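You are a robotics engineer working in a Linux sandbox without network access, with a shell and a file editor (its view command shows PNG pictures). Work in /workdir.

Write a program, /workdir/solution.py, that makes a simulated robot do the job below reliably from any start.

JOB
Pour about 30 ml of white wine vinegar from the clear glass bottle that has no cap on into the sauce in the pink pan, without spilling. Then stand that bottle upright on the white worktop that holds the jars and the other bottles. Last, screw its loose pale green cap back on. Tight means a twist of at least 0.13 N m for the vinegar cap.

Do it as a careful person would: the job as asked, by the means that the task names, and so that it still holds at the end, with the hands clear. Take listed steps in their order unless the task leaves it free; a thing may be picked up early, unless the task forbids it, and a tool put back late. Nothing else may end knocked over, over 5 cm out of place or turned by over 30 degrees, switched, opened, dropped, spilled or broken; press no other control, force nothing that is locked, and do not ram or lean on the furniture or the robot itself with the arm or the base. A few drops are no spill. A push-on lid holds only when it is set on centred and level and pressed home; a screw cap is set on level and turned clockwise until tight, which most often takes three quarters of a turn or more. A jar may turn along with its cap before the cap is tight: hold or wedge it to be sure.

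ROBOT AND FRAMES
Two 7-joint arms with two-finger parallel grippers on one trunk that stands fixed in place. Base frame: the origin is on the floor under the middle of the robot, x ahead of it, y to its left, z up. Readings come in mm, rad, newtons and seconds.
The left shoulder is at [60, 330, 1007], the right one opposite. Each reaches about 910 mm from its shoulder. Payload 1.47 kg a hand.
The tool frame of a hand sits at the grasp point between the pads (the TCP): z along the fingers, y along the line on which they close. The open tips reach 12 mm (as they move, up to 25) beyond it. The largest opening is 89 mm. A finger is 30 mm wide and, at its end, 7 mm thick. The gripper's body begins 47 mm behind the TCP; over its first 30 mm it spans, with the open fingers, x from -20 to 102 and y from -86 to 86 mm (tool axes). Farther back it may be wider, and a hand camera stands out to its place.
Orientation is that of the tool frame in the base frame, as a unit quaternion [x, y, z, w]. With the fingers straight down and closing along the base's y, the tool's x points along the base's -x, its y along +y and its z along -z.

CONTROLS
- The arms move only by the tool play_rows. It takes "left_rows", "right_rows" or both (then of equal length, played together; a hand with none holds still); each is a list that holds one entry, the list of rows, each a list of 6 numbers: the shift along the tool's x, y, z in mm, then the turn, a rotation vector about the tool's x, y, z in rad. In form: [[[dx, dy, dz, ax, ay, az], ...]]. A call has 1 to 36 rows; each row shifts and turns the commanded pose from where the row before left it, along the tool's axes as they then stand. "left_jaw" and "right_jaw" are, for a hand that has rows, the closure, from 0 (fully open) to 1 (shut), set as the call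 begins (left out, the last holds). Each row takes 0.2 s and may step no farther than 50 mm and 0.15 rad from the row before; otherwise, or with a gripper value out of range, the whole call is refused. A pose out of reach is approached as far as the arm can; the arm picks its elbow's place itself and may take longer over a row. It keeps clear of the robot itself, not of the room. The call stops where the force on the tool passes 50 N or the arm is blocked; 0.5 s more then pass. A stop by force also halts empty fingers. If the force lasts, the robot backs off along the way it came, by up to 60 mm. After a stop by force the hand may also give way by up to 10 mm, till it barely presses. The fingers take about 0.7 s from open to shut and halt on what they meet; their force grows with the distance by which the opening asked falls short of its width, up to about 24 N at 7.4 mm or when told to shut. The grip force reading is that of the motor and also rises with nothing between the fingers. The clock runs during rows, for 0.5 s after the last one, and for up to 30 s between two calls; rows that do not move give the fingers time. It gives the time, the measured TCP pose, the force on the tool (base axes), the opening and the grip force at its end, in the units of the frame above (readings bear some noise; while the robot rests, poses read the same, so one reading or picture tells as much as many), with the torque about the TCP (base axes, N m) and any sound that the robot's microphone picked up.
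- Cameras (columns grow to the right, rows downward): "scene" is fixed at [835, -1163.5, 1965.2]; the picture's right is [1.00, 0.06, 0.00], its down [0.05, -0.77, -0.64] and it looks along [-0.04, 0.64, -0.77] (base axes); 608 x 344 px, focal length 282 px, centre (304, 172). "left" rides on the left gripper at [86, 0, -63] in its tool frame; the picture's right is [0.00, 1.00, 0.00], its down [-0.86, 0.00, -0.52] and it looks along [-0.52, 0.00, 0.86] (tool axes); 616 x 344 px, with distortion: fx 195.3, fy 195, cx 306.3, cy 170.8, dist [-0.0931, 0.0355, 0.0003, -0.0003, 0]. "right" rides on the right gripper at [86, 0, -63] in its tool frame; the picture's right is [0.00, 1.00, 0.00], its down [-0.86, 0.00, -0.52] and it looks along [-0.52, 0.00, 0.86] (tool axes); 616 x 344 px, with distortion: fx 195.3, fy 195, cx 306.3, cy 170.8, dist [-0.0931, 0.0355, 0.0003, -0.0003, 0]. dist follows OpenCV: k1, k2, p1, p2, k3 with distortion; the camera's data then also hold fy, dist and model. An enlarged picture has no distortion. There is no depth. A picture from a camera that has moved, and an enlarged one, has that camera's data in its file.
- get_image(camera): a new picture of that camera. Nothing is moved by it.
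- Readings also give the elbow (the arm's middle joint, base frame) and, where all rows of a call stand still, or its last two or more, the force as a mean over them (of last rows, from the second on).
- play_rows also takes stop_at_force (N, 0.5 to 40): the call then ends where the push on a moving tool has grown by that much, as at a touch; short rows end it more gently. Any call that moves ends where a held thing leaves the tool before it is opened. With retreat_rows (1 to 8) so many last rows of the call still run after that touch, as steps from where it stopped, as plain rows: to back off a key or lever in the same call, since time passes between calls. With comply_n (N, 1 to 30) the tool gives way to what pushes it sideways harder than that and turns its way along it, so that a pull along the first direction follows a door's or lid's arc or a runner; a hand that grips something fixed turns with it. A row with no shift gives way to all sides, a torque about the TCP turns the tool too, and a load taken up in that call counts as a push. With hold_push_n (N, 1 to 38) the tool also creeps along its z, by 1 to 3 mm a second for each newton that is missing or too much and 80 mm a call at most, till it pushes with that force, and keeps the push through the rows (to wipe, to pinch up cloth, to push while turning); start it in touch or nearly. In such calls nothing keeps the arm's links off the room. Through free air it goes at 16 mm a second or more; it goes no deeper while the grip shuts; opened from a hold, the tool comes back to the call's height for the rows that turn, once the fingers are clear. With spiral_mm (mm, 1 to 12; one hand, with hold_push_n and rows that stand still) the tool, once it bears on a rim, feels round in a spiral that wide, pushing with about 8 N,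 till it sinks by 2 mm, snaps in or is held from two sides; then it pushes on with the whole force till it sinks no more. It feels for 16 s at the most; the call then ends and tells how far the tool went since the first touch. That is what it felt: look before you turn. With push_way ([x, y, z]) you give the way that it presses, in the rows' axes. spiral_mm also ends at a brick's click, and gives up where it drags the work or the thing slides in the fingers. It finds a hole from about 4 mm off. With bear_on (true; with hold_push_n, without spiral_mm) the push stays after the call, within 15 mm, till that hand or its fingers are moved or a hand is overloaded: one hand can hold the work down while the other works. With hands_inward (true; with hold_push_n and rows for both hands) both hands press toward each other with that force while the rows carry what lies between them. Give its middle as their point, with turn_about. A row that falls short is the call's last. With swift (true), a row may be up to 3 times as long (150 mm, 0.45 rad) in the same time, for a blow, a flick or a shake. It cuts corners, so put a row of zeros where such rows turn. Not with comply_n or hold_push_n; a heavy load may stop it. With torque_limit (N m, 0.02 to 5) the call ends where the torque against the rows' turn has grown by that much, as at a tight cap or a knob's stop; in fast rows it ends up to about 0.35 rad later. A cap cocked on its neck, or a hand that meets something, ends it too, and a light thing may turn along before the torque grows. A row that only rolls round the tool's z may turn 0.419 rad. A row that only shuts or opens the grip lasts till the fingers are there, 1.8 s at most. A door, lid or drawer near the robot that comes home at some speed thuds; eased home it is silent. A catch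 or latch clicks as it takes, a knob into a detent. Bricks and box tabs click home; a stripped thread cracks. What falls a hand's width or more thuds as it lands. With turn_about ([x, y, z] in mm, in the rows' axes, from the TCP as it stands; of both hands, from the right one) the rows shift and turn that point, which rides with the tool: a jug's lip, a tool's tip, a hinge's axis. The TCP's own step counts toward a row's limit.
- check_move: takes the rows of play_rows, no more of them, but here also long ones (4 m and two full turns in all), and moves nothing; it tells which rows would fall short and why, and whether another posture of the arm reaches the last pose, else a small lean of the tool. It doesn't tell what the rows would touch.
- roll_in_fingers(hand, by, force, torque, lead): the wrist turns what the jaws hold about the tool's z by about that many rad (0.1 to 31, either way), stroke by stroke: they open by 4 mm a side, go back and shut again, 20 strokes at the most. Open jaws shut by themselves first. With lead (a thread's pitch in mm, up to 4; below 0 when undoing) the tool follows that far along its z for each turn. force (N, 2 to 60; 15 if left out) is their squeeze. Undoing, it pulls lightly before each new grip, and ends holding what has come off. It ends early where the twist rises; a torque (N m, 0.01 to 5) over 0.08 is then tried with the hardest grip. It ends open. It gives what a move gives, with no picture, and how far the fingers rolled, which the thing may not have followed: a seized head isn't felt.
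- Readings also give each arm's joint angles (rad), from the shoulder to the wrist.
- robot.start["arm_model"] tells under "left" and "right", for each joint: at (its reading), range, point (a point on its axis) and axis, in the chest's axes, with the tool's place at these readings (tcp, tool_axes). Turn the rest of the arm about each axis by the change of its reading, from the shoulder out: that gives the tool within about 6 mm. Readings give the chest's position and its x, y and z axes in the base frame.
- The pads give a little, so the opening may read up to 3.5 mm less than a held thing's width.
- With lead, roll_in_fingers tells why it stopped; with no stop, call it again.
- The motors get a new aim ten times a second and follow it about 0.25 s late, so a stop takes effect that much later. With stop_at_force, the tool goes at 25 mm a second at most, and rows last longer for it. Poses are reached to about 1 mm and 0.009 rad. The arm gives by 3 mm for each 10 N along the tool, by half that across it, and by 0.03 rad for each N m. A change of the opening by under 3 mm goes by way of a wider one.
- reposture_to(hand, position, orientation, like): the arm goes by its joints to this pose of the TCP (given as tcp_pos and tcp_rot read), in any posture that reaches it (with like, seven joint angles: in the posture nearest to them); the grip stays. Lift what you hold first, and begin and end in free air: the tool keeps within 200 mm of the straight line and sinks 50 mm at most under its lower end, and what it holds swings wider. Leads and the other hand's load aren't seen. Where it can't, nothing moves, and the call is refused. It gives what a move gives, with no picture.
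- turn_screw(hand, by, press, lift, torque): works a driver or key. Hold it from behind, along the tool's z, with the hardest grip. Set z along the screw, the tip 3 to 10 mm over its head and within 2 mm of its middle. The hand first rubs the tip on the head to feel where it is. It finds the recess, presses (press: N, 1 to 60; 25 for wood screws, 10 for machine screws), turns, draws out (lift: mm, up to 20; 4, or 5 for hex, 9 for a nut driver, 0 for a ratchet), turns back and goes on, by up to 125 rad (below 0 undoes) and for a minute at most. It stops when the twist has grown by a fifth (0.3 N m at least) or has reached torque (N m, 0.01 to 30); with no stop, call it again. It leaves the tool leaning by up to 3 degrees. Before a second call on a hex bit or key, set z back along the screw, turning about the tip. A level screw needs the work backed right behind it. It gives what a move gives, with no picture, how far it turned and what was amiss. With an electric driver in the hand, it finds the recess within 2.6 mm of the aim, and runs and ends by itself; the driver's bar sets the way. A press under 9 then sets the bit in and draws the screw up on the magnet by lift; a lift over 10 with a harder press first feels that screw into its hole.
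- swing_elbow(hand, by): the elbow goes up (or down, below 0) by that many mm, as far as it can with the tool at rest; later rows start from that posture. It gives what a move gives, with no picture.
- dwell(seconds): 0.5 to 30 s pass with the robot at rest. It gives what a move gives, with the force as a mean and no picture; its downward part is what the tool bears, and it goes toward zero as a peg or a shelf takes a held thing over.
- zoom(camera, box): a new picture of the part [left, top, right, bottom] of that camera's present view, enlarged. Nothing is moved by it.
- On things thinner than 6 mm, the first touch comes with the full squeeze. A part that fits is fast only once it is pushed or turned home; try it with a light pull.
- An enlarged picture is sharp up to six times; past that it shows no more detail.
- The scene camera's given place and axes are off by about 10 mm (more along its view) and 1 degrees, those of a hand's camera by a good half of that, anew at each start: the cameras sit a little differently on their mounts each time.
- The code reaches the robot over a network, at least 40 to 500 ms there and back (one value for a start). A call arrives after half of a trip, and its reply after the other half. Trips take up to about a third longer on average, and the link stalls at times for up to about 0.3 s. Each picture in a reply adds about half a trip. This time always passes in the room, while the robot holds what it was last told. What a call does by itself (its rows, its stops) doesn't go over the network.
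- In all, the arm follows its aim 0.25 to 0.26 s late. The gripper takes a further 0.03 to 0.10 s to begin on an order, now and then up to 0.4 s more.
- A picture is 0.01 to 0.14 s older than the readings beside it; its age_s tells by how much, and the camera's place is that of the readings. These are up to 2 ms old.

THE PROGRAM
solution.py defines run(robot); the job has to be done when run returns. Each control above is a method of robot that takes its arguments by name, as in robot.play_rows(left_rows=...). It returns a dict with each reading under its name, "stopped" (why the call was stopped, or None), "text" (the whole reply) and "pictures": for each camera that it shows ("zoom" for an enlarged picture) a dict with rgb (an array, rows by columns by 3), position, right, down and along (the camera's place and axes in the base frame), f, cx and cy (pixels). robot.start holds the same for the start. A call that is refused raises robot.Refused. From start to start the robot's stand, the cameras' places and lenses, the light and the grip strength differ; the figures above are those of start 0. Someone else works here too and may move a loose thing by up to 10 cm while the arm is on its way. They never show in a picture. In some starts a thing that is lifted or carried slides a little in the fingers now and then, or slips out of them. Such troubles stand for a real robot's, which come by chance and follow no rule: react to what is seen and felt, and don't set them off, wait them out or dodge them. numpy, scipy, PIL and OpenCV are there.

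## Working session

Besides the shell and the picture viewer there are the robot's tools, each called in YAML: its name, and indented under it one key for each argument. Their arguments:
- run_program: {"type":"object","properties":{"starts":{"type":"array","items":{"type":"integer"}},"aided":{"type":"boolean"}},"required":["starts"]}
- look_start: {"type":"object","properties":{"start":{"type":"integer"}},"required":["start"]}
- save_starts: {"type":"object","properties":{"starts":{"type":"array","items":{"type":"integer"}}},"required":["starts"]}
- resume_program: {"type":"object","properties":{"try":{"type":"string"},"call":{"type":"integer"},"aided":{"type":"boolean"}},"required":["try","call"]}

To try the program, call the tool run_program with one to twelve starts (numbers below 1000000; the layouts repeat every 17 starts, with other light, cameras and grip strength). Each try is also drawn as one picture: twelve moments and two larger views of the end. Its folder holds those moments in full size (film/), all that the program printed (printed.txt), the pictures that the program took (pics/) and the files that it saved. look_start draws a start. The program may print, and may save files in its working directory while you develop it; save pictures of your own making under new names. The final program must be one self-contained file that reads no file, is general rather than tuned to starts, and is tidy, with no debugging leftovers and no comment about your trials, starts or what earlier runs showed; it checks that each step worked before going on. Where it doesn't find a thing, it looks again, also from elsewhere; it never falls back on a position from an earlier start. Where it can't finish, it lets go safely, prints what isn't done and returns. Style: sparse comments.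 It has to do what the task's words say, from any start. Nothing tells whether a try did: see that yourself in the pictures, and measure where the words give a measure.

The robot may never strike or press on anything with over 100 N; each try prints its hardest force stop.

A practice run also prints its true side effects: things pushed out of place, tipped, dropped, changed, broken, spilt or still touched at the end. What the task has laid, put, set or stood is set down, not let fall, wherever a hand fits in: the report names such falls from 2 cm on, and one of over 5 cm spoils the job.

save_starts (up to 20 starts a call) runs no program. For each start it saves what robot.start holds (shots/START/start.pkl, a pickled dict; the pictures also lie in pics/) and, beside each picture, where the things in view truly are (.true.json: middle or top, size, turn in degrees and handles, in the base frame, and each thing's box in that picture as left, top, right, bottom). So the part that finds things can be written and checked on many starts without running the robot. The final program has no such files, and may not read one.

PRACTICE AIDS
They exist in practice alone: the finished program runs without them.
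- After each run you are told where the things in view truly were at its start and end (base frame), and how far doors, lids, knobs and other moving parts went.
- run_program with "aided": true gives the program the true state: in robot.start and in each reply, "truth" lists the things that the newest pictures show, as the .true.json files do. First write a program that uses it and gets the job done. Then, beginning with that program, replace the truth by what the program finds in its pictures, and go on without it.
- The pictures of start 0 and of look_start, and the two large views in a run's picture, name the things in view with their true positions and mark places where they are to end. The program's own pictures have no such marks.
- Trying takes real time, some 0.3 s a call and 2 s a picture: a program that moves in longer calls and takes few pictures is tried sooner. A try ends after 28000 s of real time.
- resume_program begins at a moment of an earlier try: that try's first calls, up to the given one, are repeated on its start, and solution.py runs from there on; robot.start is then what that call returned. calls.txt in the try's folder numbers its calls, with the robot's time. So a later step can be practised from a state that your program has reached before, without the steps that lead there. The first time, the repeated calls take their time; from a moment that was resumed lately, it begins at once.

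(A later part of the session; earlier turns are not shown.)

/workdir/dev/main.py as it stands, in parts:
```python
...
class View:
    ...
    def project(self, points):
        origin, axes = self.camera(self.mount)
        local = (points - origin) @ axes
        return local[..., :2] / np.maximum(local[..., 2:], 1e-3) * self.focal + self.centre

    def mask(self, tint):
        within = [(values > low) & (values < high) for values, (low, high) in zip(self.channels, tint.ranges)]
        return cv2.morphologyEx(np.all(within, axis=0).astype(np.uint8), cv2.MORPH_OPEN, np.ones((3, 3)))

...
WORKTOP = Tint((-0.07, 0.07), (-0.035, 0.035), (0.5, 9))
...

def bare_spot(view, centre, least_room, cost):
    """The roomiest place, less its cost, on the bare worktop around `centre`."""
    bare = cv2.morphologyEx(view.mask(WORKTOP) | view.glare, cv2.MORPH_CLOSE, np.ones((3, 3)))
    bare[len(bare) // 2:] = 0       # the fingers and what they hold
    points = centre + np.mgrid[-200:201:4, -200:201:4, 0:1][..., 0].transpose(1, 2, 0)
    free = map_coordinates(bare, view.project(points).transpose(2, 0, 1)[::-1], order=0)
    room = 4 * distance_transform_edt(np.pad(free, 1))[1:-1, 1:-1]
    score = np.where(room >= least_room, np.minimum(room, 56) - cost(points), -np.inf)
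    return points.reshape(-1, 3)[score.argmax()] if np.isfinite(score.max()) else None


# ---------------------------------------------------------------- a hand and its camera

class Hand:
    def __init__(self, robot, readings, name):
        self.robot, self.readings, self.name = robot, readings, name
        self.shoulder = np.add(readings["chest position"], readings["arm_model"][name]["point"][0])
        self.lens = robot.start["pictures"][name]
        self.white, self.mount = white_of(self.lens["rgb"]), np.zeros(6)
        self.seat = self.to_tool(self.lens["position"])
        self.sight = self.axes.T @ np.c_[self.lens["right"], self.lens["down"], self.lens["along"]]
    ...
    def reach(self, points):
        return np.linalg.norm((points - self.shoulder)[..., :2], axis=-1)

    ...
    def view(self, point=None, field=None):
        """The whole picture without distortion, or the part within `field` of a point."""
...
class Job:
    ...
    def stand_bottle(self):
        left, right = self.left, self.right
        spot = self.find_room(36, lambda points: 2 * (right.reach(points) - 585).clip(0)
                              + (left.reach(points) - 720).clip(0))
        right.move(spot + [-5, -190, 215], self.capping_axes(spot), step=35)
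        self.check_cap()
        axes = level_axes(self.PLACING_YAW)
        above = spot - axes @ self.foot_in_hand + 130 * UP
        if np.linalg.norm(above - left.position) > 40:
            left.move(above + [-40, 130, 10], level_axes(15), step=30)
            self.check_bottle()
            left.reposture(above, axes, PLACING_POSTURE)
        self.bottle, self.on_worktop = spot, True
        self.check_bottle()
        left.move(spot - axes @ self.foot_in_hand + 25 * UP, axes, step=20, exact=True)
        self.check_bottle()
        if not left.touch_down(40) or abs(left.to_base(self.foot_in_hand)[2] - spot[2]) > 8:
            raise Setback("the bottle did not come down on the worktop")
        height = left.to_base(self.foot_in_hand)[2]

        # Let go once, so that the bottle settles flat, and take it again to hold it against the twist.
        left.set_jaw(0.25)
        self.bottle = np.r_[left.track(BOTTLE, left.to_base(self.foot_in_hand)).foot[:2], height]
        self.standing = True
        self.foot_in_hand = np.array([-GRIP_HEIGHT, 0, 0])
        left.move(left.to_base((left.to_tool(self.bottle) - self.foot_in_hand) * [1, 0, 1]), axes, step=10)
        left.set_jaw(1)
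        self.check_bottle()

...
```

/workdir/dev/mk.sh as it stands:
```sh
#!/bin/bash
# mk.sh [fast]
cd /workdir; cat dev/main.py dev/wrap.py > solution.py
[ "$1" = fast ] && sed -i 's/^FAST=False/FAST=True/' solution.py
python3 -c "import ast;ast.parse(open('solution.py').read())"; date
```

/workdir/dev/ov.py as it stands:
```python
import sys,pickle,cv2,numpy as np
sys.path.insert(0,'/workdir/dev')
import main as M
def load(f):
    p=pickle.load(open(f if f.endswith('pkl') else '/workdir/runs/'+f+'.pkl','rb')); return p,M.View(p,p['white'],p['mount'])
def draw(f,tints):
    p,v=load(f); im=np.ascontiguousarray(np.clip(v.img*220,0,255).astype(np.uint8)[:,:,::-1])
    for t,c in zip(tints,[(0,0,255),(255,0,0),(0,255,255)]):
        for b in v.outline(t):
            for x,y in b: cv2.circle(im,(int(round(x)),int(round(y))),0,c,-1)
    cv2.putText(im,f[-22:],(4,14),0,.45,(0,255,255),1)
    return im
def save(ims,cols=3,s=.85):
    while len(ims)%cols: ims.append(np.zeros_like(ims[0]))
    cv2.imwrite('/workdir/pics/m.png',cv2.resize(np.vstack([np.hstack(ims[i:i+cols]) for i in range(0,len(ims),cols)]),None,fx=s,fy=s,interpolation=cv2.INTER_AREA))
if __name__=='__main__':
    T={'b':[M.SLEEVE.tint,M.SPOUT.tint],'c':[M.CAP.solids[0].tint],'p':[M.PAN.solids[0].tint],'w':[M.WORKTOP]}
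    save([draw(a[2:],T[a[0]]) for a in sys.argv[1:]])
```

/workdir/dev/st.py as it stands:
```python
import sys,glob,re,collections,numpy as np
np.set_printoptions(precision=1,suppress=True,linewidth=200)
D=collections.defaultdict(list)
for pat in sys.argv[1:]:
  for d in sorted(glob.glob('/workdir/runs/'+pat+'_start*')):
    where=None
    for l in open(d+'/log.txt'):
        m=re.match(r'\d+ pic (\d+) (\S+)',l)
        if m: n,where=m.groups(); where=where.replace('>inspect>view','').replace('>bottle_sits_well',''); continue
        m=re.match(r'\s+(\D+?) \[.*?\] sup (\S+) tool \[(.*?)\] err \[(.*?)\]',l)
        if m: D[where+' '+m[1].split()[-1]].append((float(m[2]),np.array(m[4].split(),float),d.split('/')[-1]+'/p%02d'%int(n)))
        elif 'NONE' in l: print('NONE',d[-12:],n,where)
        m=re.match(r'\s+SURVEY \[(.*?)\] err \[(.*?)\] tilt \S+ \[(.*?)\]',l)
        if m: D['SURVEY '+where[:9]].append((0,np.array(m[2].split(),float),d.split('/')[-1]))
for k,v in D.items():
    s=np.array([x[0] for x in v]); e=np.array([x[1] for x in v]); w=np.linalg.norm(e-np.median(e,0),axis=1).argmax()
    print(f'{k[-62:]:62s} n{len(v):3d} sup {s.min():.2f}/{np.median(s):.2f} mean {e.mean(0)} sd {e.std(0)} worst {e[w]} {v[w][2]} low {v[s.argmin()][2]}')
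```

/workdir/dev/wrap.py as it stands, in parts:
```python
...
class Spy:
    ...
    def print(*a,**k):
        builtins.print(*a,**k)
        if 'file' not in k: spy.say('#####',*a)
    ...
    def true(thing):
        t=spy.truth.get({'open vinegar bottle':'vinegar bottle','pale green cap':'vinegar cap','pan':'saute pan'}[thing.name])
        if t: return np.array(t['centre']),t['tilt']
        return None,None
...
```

```bash
cd /workdir; cat > dev/t8.py <<'E'
import sys,glob,pickle,cv2,numpy as np
sys.path.insert(0,'/workdir/dev')
import main as M, ov
ims=[]
for d in sorted(glob.glob('/workdir/runs/014_start*')):
    for f in sorted(glob.glob(d+'/p*.pkl')):
        p=pickle.load(open(f,'rb'))
        if 'find_room' in p['where']:
            _,v=ov.load(f)
            im=np.ascontiguousarray(np.clip(v.img*200,0,255).astype(np.uint8)[:,:,::-1])
            m=(v.mask(M.WORKTOP)|v.glare).astype(np.uint8)
            cs=cv2.findContours(m,cv2.RETR_LIST,cv2.CHAIN_APPROX_NONE)[0]
            cv2.drawContours(im,cs,-1,(0,0,255),1)
            cv2.putText(im,d[-8:],(4,14),0,.5,(0,255,255),1)
            ims.append(im)
ov.save(ims[:12],3,.85)
E
rm -f pics/m.png; python3 dev/t8.py
```

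```text
(no output)
```

View /workdir/pics/m.png

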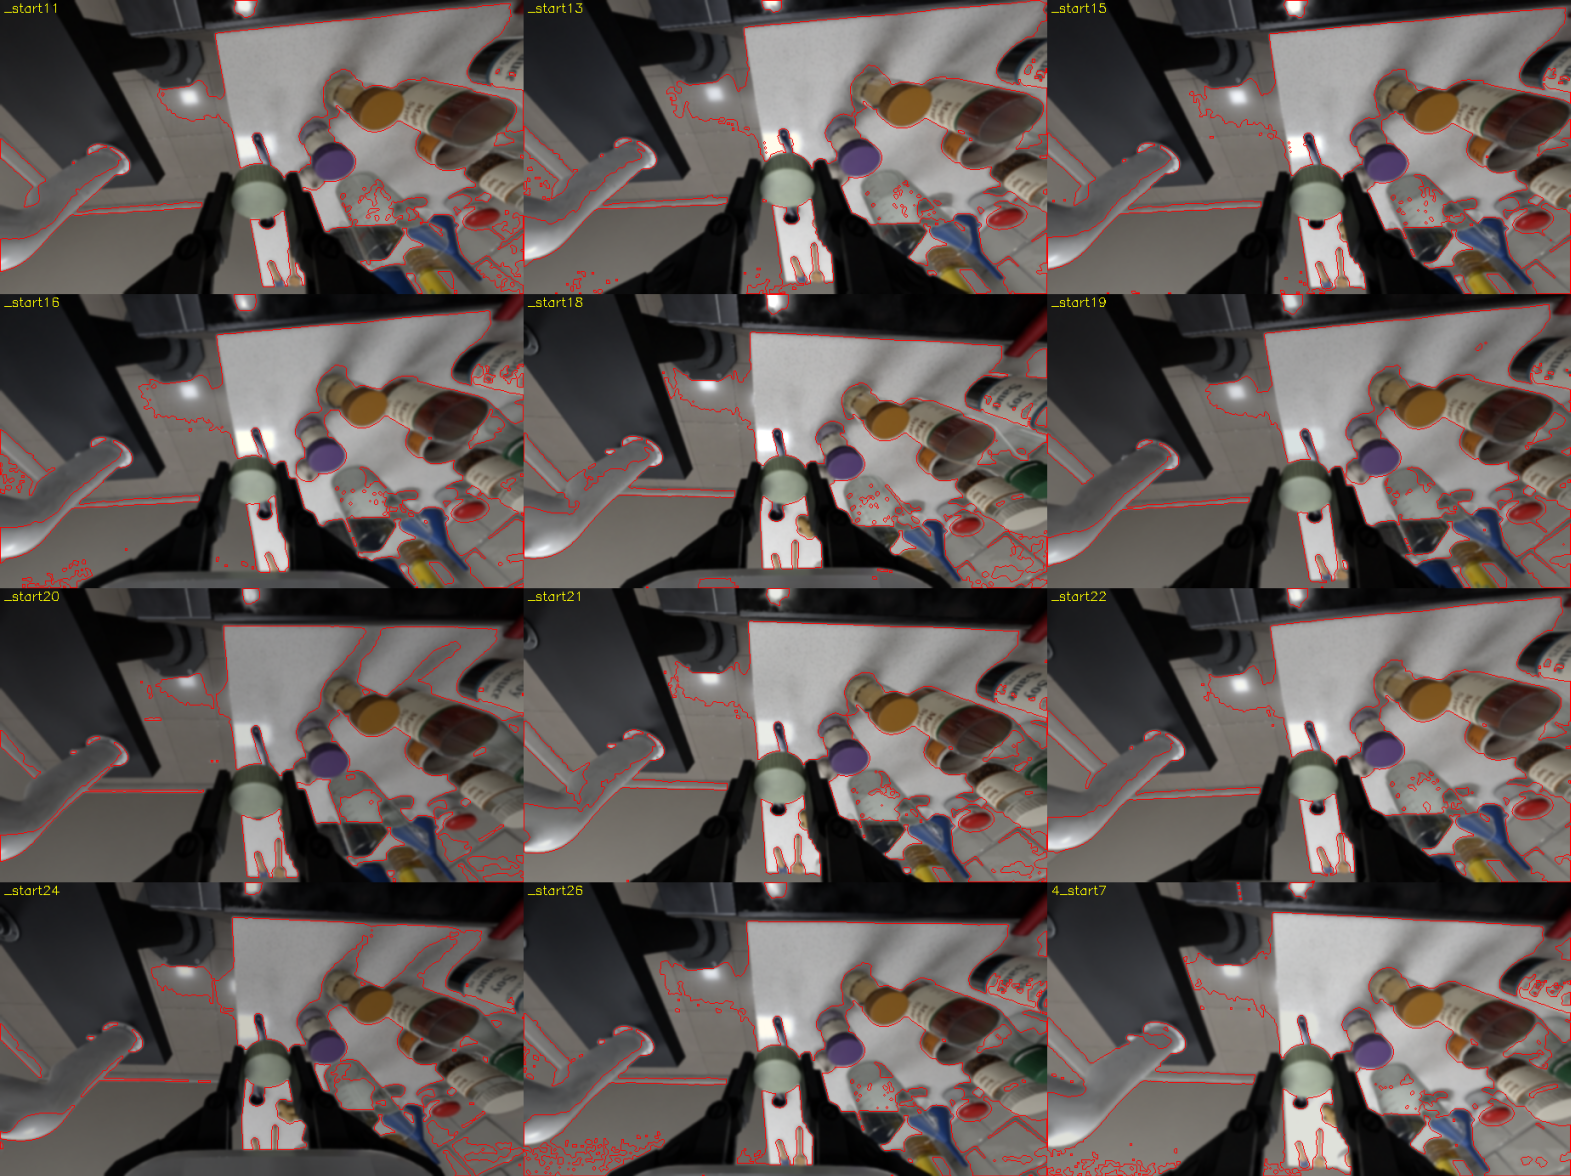

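```bash
cd /workdir; cat > dev/t8.py <<'E'
import sys,glob,pickle,cv2,numpy as np,re
sys.path.insert(0,'/workdir/dev')
import main as M, ov
from scipy.ndimage import distance_transform_edt, map_coordinates, label, sum_labels
def bare_map(view, centre):
    level = view.channels[2]
    low, high = cv2.erode(level, np.ones((5, 5))), cv2.dilate(level, np.ones((5, 5)))
    step = (low < 0.87 * high) & (low < 0.7)
    bare = cv2.morphologyEx(view.mask(M.WORKTOP) | view.glare, cv2.MORPH_CLOSE, np.ones((3, 3))) * ~step
    bare[len(bare) // 2:] = 0
    points = centre + np.mgrid[-200:201:4, -200:201:4, 0:1][..., 0].transpose(1, 2, 0)
    pix=view.project(points).transpose(2, 0, 1)[::-1]
    free = map_coordinates(bare, pix, order=0)
    room = 4 * distance_transform_edt(np.pad(free, 1))[1:-1, 1:-1]
    return bare,points,room,map_coordinates(level,pix,order=1)
ims=[]
for d in sorted(glob.glob('/workdir/runs/01[24]_start*')):
    for f in sorted(glob.glob(d+'/p*.pkl')):
        p=pickle.load(open(f,'rb'))
        if 'find_room' in p['where']:
            _,v=ov.load(f)
            im=np.ascontiguousarray(np.clip(v.img*200,0,255).astype(np.uint8)[:,:,::-1])
            s=int(d.split('start')[1])%17
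            off=np.array([0,0,0]) if s in(0,3,6,9) else np.array([-50,0,0]) if s in (1,4,7,10) else np.array([0,-50,0])
            centre=np.array([580,-90,910.])+off
            bare,points,room,lv=bare_map(v,centre)
            cs=cv2.findContours(bare,cv2.RETR_LIST,cv2.CHAIN_APPROX_NONE)[0]
            cv2.drawContours(im,cs,-1,(0,0,255),1)
            i=np.unravel_index(room.argmax(),room.shape)
            on=points[...,0]-off[0]>550; fl=(points[...,0]-off[0]<530)&(room>0)
            print(d[-12:],points[i]-off,room.max().round(),'worktop lv',np.percentile(lv[on&(room>8)],[5,50,95]).round(2),'floor',np.percentile(lv[fl],[5,50,95]).round(2) if fl.any() else '', room[fl].max().round() if fl.any() else '')
            cv2.putText(im,d[-8:],(4,14),0,.5,(0,255,255),1)
            ims.append(im[:190,100:500])
ov.save(ims[:24],4,1)
E
rm -f pics/m.png; python3 dev/t8.py
```

```text
/014_start11 [600. -70. 910.] 72.0 worktop lv [0.62 0.81 0.85] floor [0.56 0.6  1.13] 18.0
/014_start13 [604. -62. 910.] 76.0 worktop lv [0.69 0.9  0.96] floor [0.54 0.61 0.94] 26.0
/014_start15 [604. -70. 910.] 73.0 worktop lv [0.64 0.86 0.9 ] floor [0.56 0.61 1.02] 24.0
/014_start16 [604. -66. 910.] 76.0 worktop lv [0.65 0.85 0.95] floor [0.55 0.59 0.94] 28.0
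/014_start18 [604. -66. 910.] 76.0 worktop lv [0.7  0.91 0.95] floor [0.55 0.62 0.94] 24.0
/014_start19 [604. -70. 910.] 74.0 worktop lv [0.63 0.82 0.92] floor [0.54 0.58 1.  ] 20.0
/014_start20 [604. -62. 910.] 72.0 worktop lv [0.63 0.73 0.77] floor [0.5  0.52 0.91] 16.0
/014_start21 [604. -62. 910.] 76.0 worktop lv [0.69 0.89 0.93] floor [0.57 0.64 0.96] 24.0
/014_start22 [604. -70. 910.] 74.0 worktop lv [0.65 0.86 0.94] floor [0.56 0.63 1.11] 20.0
/014_start24 [600. -66. 910.] 72.0 worktop lv [0.61 0.73 0.75] floor [0.5  0.52 0.88] 18.0
/014_start26 [608. -62. 910.] 76.0 worktop lv [0.63 0.86 0.91] floor [0.53 0.59 0.84] 27.0
s/014_start7 [604. -66. 910.] 76.0 worktop lv [0.77 0.99 1.04] floor [0.58 0.68 0.96] 32.0
```

View /workdir/pics/m.png

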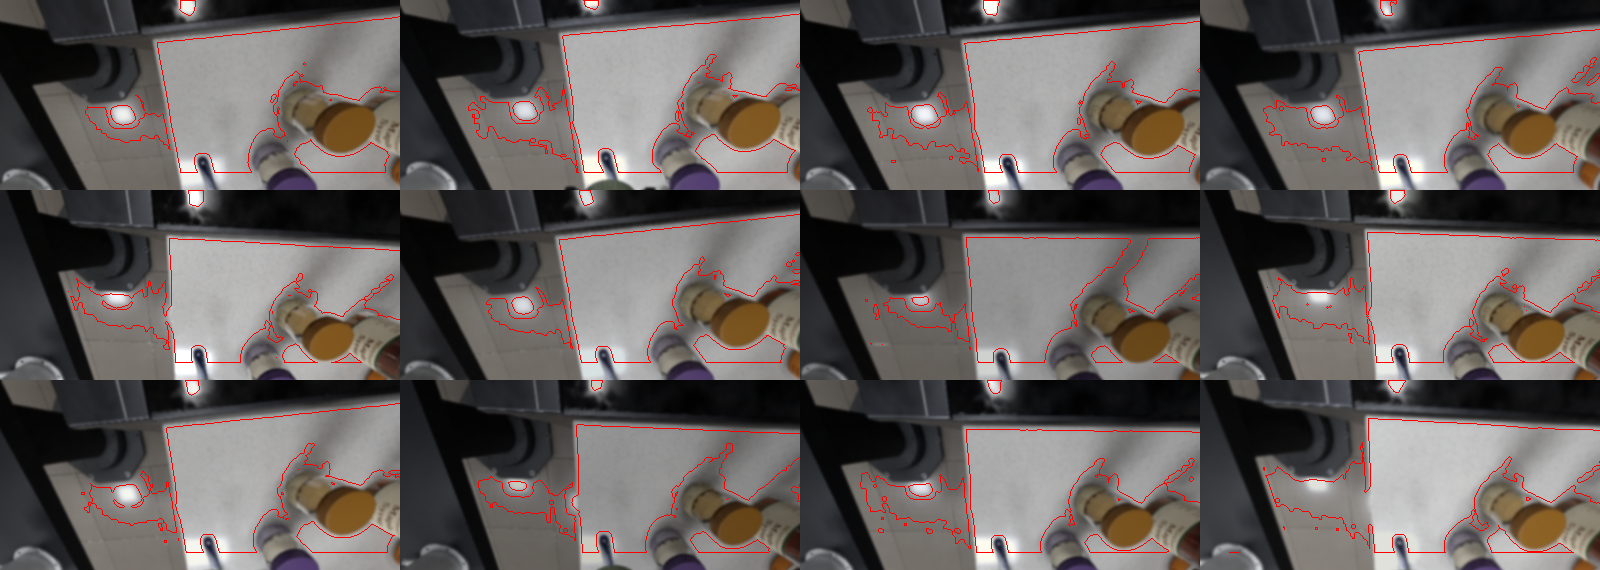

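```bash
cd /workdir; python3 - <<'E'
import json,glob
for f in glob.glob('shots/0/**/*.true.json',recursive=True)[:3]:
    d=json.load(open(f))
    items=d if isinstance(d,list) else d.get('things',d)
    print(f)
    for t in items:
        print('  ',{k:v for k,v in t.items() if k not in('box',)})
    break
E
tail -30 runs/014_start7/printed.txt
```

```text
shots/0/pics/000_scene.true.json
   {'name': 'vinegar bottle', 'centre': [442.0, 172.0, 998.0], 'size': [53.0, 53.0, 166.0], 'yaw': -59.0, 'tilt': 0, 'foot_top_z': [915.0, 1081.0]}
   {'name': 'saute pan', 'centre': [617.0, 317.0, 950.0], 'size': [291.0, 542.0, 71.0], 'yaw': -139.0, 'tilt': 0, 'foot_top_z': [915.0, 986.0]}
   {'name': 'second worktop', 'top': [838.0, -433.0, 910.0], 'size': [892.0, 596.0], 'yaw': -90.0}
   {'name': 'vinegar cap', 'centre': [580.0, -50.0, 918.0], 'size': [36.0, 36.0, 16.0], 'yaw': -90.0, 'tilt': 0, 'foot_top_z': [910.0, 926.0]}
   {'name': 'garlic powder lid', 'centre': [680.0, -155.0, 1002.0], 'size': [54.0, 53.0, 15.0], 'yaw': -102.0, 'tilt': 0, 'foot_top_z': [994.0, 1009.0]}
   {'name': 'teaspoon measure', 'centre': [584.0, -209.0, 913.0], 'size': [133.0, 30.0, 15.0], 'yaw': -78.0, 'tilt': 5, 'foot_top_z': [899.0, 927.0]}
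   {'name': 'ground ginger lid', 'centre': [710.0, -75.0, 1016.0], 'size': [43.0, 43.0, 15.0], 'yaw': -82.0, 'tilt': 0, 'foot_top_z': [1008.0, 1023.0]}
   {'name': 'garlic powder jar', 'centre': [680.0, -155.0, 958.0], 'size': [56.0, 56.0, 96.0], 'yaw': -102.0, 'tilt': 0, 'foot_top_z': [910.0, 1006.0]}
   {'name': 'front right burner knob', 'centre': [421.0, 90.0, 838.0], 'handles': [[413.0, 90.0, 838.0]], 'moves': 'turns', 'axis': [1.0, 0.0, 0.0], 'pivot': [437.0, 90.0, 838.0], 'now': 0.0, 'shut_open': [0.0, 160.0]}
   {'name': 'ground ginger jar', 'centre': [710.0, -75.0, 965.0], 'size': [45.0, 45.0, 110.0], 'yaw': -82.0, 'tilt': 0, 'foot_top_z': [910.0, 1020.0]}
   {'name': 'garlic bulb', 'centre': [680.0, -255.0, 936.0], 'size': [56.0, 56.0, 51.0], 'yaw': -90.0, 'tilt': 0, 'foot_top_z': [910.0, 961.0]}
   {'name': 'tablespoon measure', 'centre': [570.0, -348.0, 914.0], 'size': [145.0, 42.0, 21.0], 'yaw': -85.0, 'tilt': 8, 'foot_top_z': [893.0, 935.0]}
Poured about 29 ml.
Done.
```

```bash
cd /workdir; python3 - <<'E'
import sys,pickle,numpy as np
sys.path.insert(0,'dev')
import ov
from scipy.ndimage import map_coordinates
np.set_printoptions(precision=2,suppress=True,linewidth=220)
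for s,off in((11,(0,-50)),(20,(0,0)),(7,(-50,0)),(24,(-50,0))):
    p,v=ov.load(f'014_start{s}/p29')
    xs=np.arange(510,560,4.)
    for y in(-20,-110):
        pts=np.c_[xs+off[0],0*xs+y+off[1],0*xs+910]
        print(s,y,map_coordinates(v.channels[2],v.project(pts).T[::-1],order=1))
    ys=np.arange(0,50,4.)
    pts=np.c_[0*ys+590+off[0],ys+off[1],0*ys+910]
    print(s,'y',map_coordinates(v.channels[2],v.project(pts).T[::-1],order=1))
print(xs,ys)
E
```

```text
11 -20 [0.42 0.42 0.41 0.42 0.49 0.77 0.8  0.8  0.8  0.8  0.8  0.79 0.79]
11 -110 [0.57 0.58 0.58 0.6  0.66 0.82 0.83 0.83 0.83 0.82 0.83 0.84 0.84]
11 y [0.8  0.81 0.81 0.78 0.52 0.32 0.45 0.24 0.32 0.36 0.44 0.52 0.  ]
20 -20 [0.38 0.38 0.39 0.4  0.44 0.69 0.73 0.72 0.72 0.72 0.73 0.72 0.72]
20 -110 [0.52 0.53 0.54 0.56 0.62 0.72 0.74 0.75 0.75 0.75 0.76 0.76 0.75]
20 y [0.74 0.74 0.73 0.7  0.3  0.2  0.28 0.1  0.12 0.14 0.2  0.26 0.28]
7 -20 [0.41 0.49 0.52 0.53 0.63 0.97 1.02 1.01 1.01 1.01 1.01 1.   1.  ]
7 -110 [0.71 0.73 0.75 0.77 0.83 0.96 1.   1.01 1.02 1.01 1.02 1.03 1.03]
7 y [0.99 1.   0.99 0.98 0.74 0.23 0.47 0.3  0.17 0.18 0.21 0.3  0.32]
24 -20 [0.38 0.39 0.4  0.4  0.44 0.69 0.74 0.74 0.74 0.74 0.74 0.73 0.73]
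24 -110 [0.56 0.57 0.6  0.61 0.64 0.72 0.74 0.75 0.75 0.75 0.75 0.76 0.76]
24 y [0.72 0.73 0.72 0.72 0.56 0.2  0.3  0.17 0.08 0.09 0.1  0.14 0.16]
[510. 514. 518. 522. 526. 530. 534. 538. 542. 546. 550. 554. 558.] [ 0.  4.  8. 12. 16. 20. 24. 28. 32. 36. 40. 44. 48.]
```

```bash
cd /workdir; python3 - <<'E'
import re
s=open('dev/main.py').read()
a=s.index('def bare_spot'); b=s.index('# ---------------------------------------------------------------- a hand and its camera')
new='''def bare_spot(view, centre, least_room, cost):
    """The roomiest place, less its cost, on the bare worktop around `centre`."""
    points = centre + np.mgrid[-200:201:4, -200:201:4, 0:1][..., 0].transpose(1, 2, 0)
    pixels = view.project(points).transpose(2, 0, 1)[::-1]
    white = cv2.morphologyEx(view.mask(WORKTOP) | view.glare, cv2.MORPH_CLOSE, np.ones((3, 3)))
    white[len(white) // 2:] = 0       # the fingers and what they hold
    darkest, brightest = (extreme(view.channels[2], np.ones((5, 5))) for extreme in (cv2.erode, cv2.dilate))
    white, darkest, brightest = (map_coordinates(layer, pixels, order=0) for layer in (white, darkest, brightest))
    if not white.any():
        return None

    # Where a lamp shines on the floor, only the step in brightness at its edge tells the worktop from it.
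    usual = np.percentile(darkest[white > 0], 70)
    free = (white > 0) & (darkest > 0.76 * usual) & (darkest > 0.88 * np.minimum(brightest, usual))
    room = 4 * distance_transform_edt(np.pad(free, 1))[1:-1, 1:-1]
    score = np.where(room >= least_room, room - cost(points), -np.inf)
    return points.reshape(-1, 3)[score.argmax()] if np.isfinite(score.max()) else None


'''
s=s[:a]+new+s[b:]
s=s.replace("""lambda points: 2 * (right.reach(points) - 585).clip(0)
                              + (left.reach(points) - 720).clip(0))""","""lambda points: 2 * (right.reach(points) - 585).clip(0)
                              + 2 * (left.reach(points) - 720).clip(0))""")
open('dev/main.py','w').write(s)
E
cat > dev/t8.py <<'E'
import sys,glob,pickle,cv2,numpy as np,re
sys.path.insert(0,'/workdir/dev')
import main as M, ov
keep={}
edt=M.distance_transform_edt
def spy(a): keep['free']=a[1:-1,1:-1]; keep['room']=4*edt(a)[1:-1,1:-1]; return edt(a)
M.distance_transform_edt=spy
ims=[]
R=lambda p,y:np.hypot(p[...,0]-60,p[...,1]-y)
for d in sorted(glob.glob('/workdir/runs/%s_start*'%sys.argv[1])):
    for f in sorted(glob.glob(d+'/p*.pkl')):
        p=pickle.load(open(f,'rb'))
        if 'find_room' in p['where']:
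            _,v=ov.load(f)
            im=np.ascontiguousarray(np.clip(v.img*200,0,255).astype(np.uint8)[:,:,::-1])
            s=int(d.split('start')[1])%17
            off=np.array([0,0,0]) if s in(0,3,6,9) else np.array([-50,0,0]) if s in (1,4,7,10) else np.array([0,-50,0])
            centre=np.array([580,-90,910.])+off
            spot=M.bare_spot(v,centre,36,lambda p:np.where(R(p,-330)<598,2*(R(p,-330)-585).clip(0)+2*(R(p,330)-720).clip(0),np.inf))
            points=centre+np.mgrid[-200:201:4,-200:201:4,0:1][...,0].transpose(1,2,0)
            fl=points[...,0]-off[0]<526
            print(d[-12:],spot-off,R(spot,-330).round(),R(spot,330).round(),'floor room',keep['room'][fl].max().round(),'max',keep['room'].max().round())
            for x,y in v.project(points[keep['free']>0]): cv2.circle(im,(int(x),int(y)),0,(0,0,255),-1)
            t=np.linspace(0,6.3,40)
            cv2.polylines(im,[v.project(spot+26.5*np.c_[np.cos(t),np.sin(t),0*t]).astype(np.int32)],True,(255,0,0),2)
            im=im[:190,100:500].copy(); cv2.putText(im,d[-8:],(4,14),0,.5,(0,255,255),1)
            ims.append(im)
ov.save(ims[:24],4,1)
E
rm -f pics/m.png; python3 dev/t8.py 014
```

```text
/014_start11 [600. -70. 910.] 579.0 703.0 floor room 13.0 max 72.0
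/014_start13 [604. -66. 910.] 585.0 703.0 floor room 12.0 max 72.0
/014_start15 [604. -66. 910.] 585.0 703.0 floor room 13.0 max 72.0
/014_start16 [604. -66. 910.] 585.0 703.0 floor room 12.0 max 72.0
/014_start18 [604. -62. 910.] 562.0 631.0 floor room 8.0 max 72.0
/014_start19 [604. -66. 910.] 585.0 703.0 floor room 12.0 max 72.0
/014_start20 [588. -82. 910.] 583.0 670.0 floor room 8.0 max 72.0
/014_start21 [604. -66. 910.] 560.0 633.0 floor room 8.0 max 72.0
/014_start22 [604. -66. 910.] 585.0 703.0 floor room 13.0 max 72.0
/014_start24 [600. -66. 910.] 557.0 630.0 floor room 8.0 max 72.0
/014_start26 [588. -82. 910.] 583.0 670.0 floor room 8.0 max 72.0
s/014_start7 [600. -66. 910.] 557.0 630.0 floor room 8.0 max 72.0
```

View /workdir/pics/m.png

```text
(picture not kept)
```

```bash
cd /workdir; python3 dev/st.py 014; grep '!!!!!\|#####' runs/014_*/log.txt | cut -c1-220
```

```text
lift_bottle>grip_bottle>survey_stove>find>scan bottle          n 12 sup 0.69/0.75 mean [-1.7  1.2  5.5] sd [5.6 2.4 6.3] worst [ 5.6  4.1 -4.9] 014_start13/p02 low 014_start24/p02
lift_bottle>grip_bottle>survey_stove>scan pan                  n 12 sup 0.91/0.93 mean [-4.8  0.6 -3.8] sd [5.9 3.  6.7] worst [  4.2   2.9 -15.6] 014_start13/p04 low 014_start16/p04
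lift_bottle>grip_bottle>survey_stove>survey>track bottle       n 48 sup 0.65/0.71 mean [ 0.7 -0.5  3.3] sd [4.6 4.4 6.6] worst [-10.8  -4.7  12.3] 014_start18/p06 low 014_start7/p07
SURVEY lift_bott                                               n 12 sup 0.00/0.00 mean [0.2 0.1 0.6] sd [0.6 0.5 0.4] worst [ 1.1 -0.7  0.3] 014_start16 low 014_start11
lift_bottle>grip_bottle bottle                                 n 13 sup 0.64/0.66 mean [-0.3 -0.4  0.5] sd [1.6 1.4 0.9] worst [-2.9 -3.1  2.6] 014_start16/p09 low 014_start19/p13
lift_bottle>grip_bottle>track bottle                           n 39 sup 0.50/0.78 mean [-0.2 -0.2 -0.8] sd [1.9 1.7 0.8] worst [-5.4 -2.5 -1.3] 014_start13/p10 low 014_start18/p12
lift_bottle>check_bottle bottle                                n 12 sup 0.48/0.71 mean [-0.1  0.6  0.1] sd [4.1 2.  0.5] worst [-13.5  -5.4   0.8] 014_start19/p17 low 014_start19/p17
pour>check_pan pan                                             n 12 sup 0.40/0.64 mean [-10.8  -4.2   1.6] sd [6.6 4.7 1.3] worst [ 3.  -6.8  2.1] 014_start20/p14 low 014_start26/p14
pour>check_bottle bottle                                       n 36 sup 0.57/0.73 mean [1.5 1.  0.3] sd [1.2 1.  0.8] worst [ 2.9  2.9 -1.6] 014_start21/p15 low 014_start21/p16
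lift_bottle bottle                                             n 24 sup 0.61/0.77 mean [1.1 0.8 0. ] sd [1.3 1.1 0.8] worst [-0.5 -1.7  0.9] 014_start7/p28 low 014_start18/p18
take_cap>scan cap                                              n 12 sup 1.05/1.10 mean [-1.9 -1.5  1.3] sd [5.1 4.7 5.7] worst [-14.4   2.2   2.2] 014_start13/p20 low 014_start24/p20
take_cap>survey>track cap                                      n 60 sup 0.82/1.10 mean [-1.  -0.2  1.7] sd [4.9 4.2 5.8] worst [ 2.4 12.5  3.2] 014_start13/p23 low 014_start13/p22
SURVEY take_cap>                                               n 12 sup 0.00/0.00 mean [-0.1 -0.3  0.8] sd [0.3 0.3 0.5] worst [-0.3 -0.2  1.8] 014_start11 low 014_start11
take_cap>track cap                                             n 12 sup 1.01/1.10 mean [ 0.  -0.3  0.9] sd [0.5 0.4 0.5] worst [-1.2 -0.2  0.5] 014_start20/p26 low 014_start11/p26
take_cap>check_cap cap                                         n 12 sup 0.57/0.69 mean [-0.4 -0.1  0.6] sd [0.8 0.8 0.7] worst [-0.6  2.1  1.3] 014_start18/p27 low 014_start16/p27
stand_bottle>check_cap cap                                     n 12 sup 0.56/0.57 mean [-0.   0.3  1. ] sd [0.4 0.8 0.4] worst [-0.  -1.2  0.6] 014_start21/p30 low 014_start7/p30
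stand_bottle>check_bottle bottle                               n 48 sup 0.49/0.69 mean [ 1.8  0.4 -0.3] sd [1.5 0.8 0.8] worst [-0.9 -1.9  1.2] 014_start7/p32 low 014_start18/p35
stand_bottle>track bottle                                      n 12 sup 0.58/0.70 mean [ 2.2  0.4 -0.3] sd [0.9 0.6 0.9] worst [ 4.   0.4 -2. ] 014_start21/p34 low 014_start18/p34
screw_cap>seat_cap bottle                                      n 12 sup 0.44/0.57 mean [-0.1  0.2  1. ] sd [0.6 0.9 0.9] worst [-0.6 -1.8 -1.1] 014_start21/p36 low 014_start21/p36
screw_cap>seat_cap>check_cap cap                               n 12 sup 0.70/0.74 mean [-0.1  0.4  1.1] sd [0.7 0.7 0.6] worst [ 0.7 -1.   0.1] 014_start21/p37 low 014_start19/p41
screw_cap cap                                                  n 12 sup 1.02/1.10 mean [0.1 0.  0.9] sd [0.5 0.6 0.4] worst [ 0.  -1.2  1.5] 014_start15/p38 low 014_start24/p38
runs/014_start11/log.txt:##### Poured about 29 ml.
runs/014_start11/log.txt:##### Done.
runs/014_start13/log.txt:##### Poured about 32 ml.
runs/014_start13/log.txt:##### Done.
runs/014_start15/log.txt:##### Poured about 30 ml.
runs/014_start15/log.txt:##### Done.
runs/014_start16/log.txt:##### Poured about 30 ml.
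runs/014_start16/log.txt:##### Done.
runs/014_start18/log.txt:##### Poured about 31 ml.
runs/014_start18/log.txt:##### Done.
runs/014_start19/log.txt:##### Setback: the bottle has slipped
runs/014_start19/log.txt:##### Poured about 27 ml.
runs/014_start19/log.txt:##### Done.
runs/014_start20/log.txt:##### Poured about 28 ml.
runs/014_start20/log.txt:##### Done.
runs/014_start21/log.txt:##### Poured about 29 ml.
runs/014_start21/log.txt:##### Done.
runs/014_start22/log.txt:##### Poured about 32 ml.
runs/014_start22/log.txt:##### Done.
runs/014_start24/log.txt:##### Poured about 30 ml.
runs/014_start24/log.txt:##### Done.
runs/014_start26/log.txt:##### Poured about 32 ml.
runs/014_start26/log.txt:##### Done.
runs/014_start7/log.txt:##### Poured about 29 ml.
runs/014_start7/log.txt:##### Done.
```

```bash
cd /workdir; python3 - <<'E'
import glob,pickle,numpy as np,collections
for d in sorted(glob.glob('runs/0*_start*')):
    first={};moved={}
    fs=sorted(glob.glob(d+'/p*.pkl'))
    s=int(d.split('start')[1])%17
    off=np.array([0,0,0]) if s in(0,3,6,9) else np.array([-50,0,0]) if s in (1,4,7,10) else np.array([0,-50,0])
    for f in fs:
        try: p=pickle.load(open(f,'rb'))
        except Exception: continue
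        for t in (p.get('truth') or []) if isinstance(p,dict) else []:
            if 'centre' in t:
                c=np.array(t['centre'])-off
                first.setdefault(t['name'],c)
                if np.linalg.norm(c-first[t['name']])>5 and t['name'] not in('vinegar bottle','vinegar cap'): moved[t['name']]=c-first[t['name']]
    if first: print(d,len(first),first.get('vinegar bottle'),first.get('vinegar cap'),first.get('saute pan'),moved)
E
```

```text
runs/004_start0 14 [ 591.  285. 1068.] [580. -50. 918.] [617. 317. 950.] {}
runs/009_start4 17 [442. 172. 998.] [580. -50. 918.] [617. 317. 950.] {}
runs/009_start8 24 [442. 172. 998.] [580. -50. 918.] [617. 317. 950.] {}
runs/009_start9 22 [442. 172. 998.] [580. -50. 918.] [617. 317. 950.] {}
runs/012_start10 23 [442. 172. 998.] [580. -50. 918.] [617. 317. 950.] {}
runs/012_start12 23 [442. 172. 998.] [580. -50. 918.] [617. 317. 950.] {}
runs/012_start14 24 [442. 172. 998.] [580. -50. 918.] [617. 317. 950.] {}
runs/012_start17 24 [442. 172. 998.] [580. -50. 918.] [617. 318. 950.] {}
runs/012_start23 24 [442. 172. 998.] [580. -50. 918.] [617. 318. 950.] {}
runs/012_start25 23 [442. 172. 998.] [580. -50. 918.] [617. 317. 950.] {}
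runs/012_start34 23 [442. 172. 998.] [580. -50. 918.] [617. 317. 950.] {}
runs/012_start4 24 [442. 172. 998.] [580. -50. 918.] [617. 317. 950.] {}
runs/014_start11 23 [442. 172. 998.] [580. -50. 918.] [617. 318. 950.] {}
runs/014_start13 23 [442. 172. 998.] [580. -50. 918.] [617. 317. 950.] {}
runs/014_start15 23 [442. 172. 998.] [580. -50. 918.] [617. 317. 950.] {}
runs/014_start16 23 [442. 172. 998.] [580. -50. 918.] [617. 317. 950.] {}
runs/014_start18 22 [442. 172. 998.] [580. -50. 918.] [617. 317. 950.] {}
runs/014_start19 24 [442. 172. 998.] [580. -50. 918.] [617. 317. 950.] {}
runs/014_start20 24 [442. 172. 998.] [580. -50. 918.] [617. 317. 950.] {}
runs/014_start21 22 [442. 172. 998.] [580. -50. 918.] [617. 317. 950.] {}
runs/014_start22 23 [442. 172. 998.] [580. -50. 918.] [617. 318. 950.] {}
runs/014_start24 22 [442. 172. 998.] [580. -50. 918.] [617. 318. 950.] {}
runs/014_start26 23 [442. 172. 998.] [580. -50. 918.] [617. 317. 950.] {}
runs/014_start7 22 [442. 172. 998.] [580. -50. 918.] [617. 317. 950.] {}
```

```bash
cd /workdir; dev/mk.sh
```

```text
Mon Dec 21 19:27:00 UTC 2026
```

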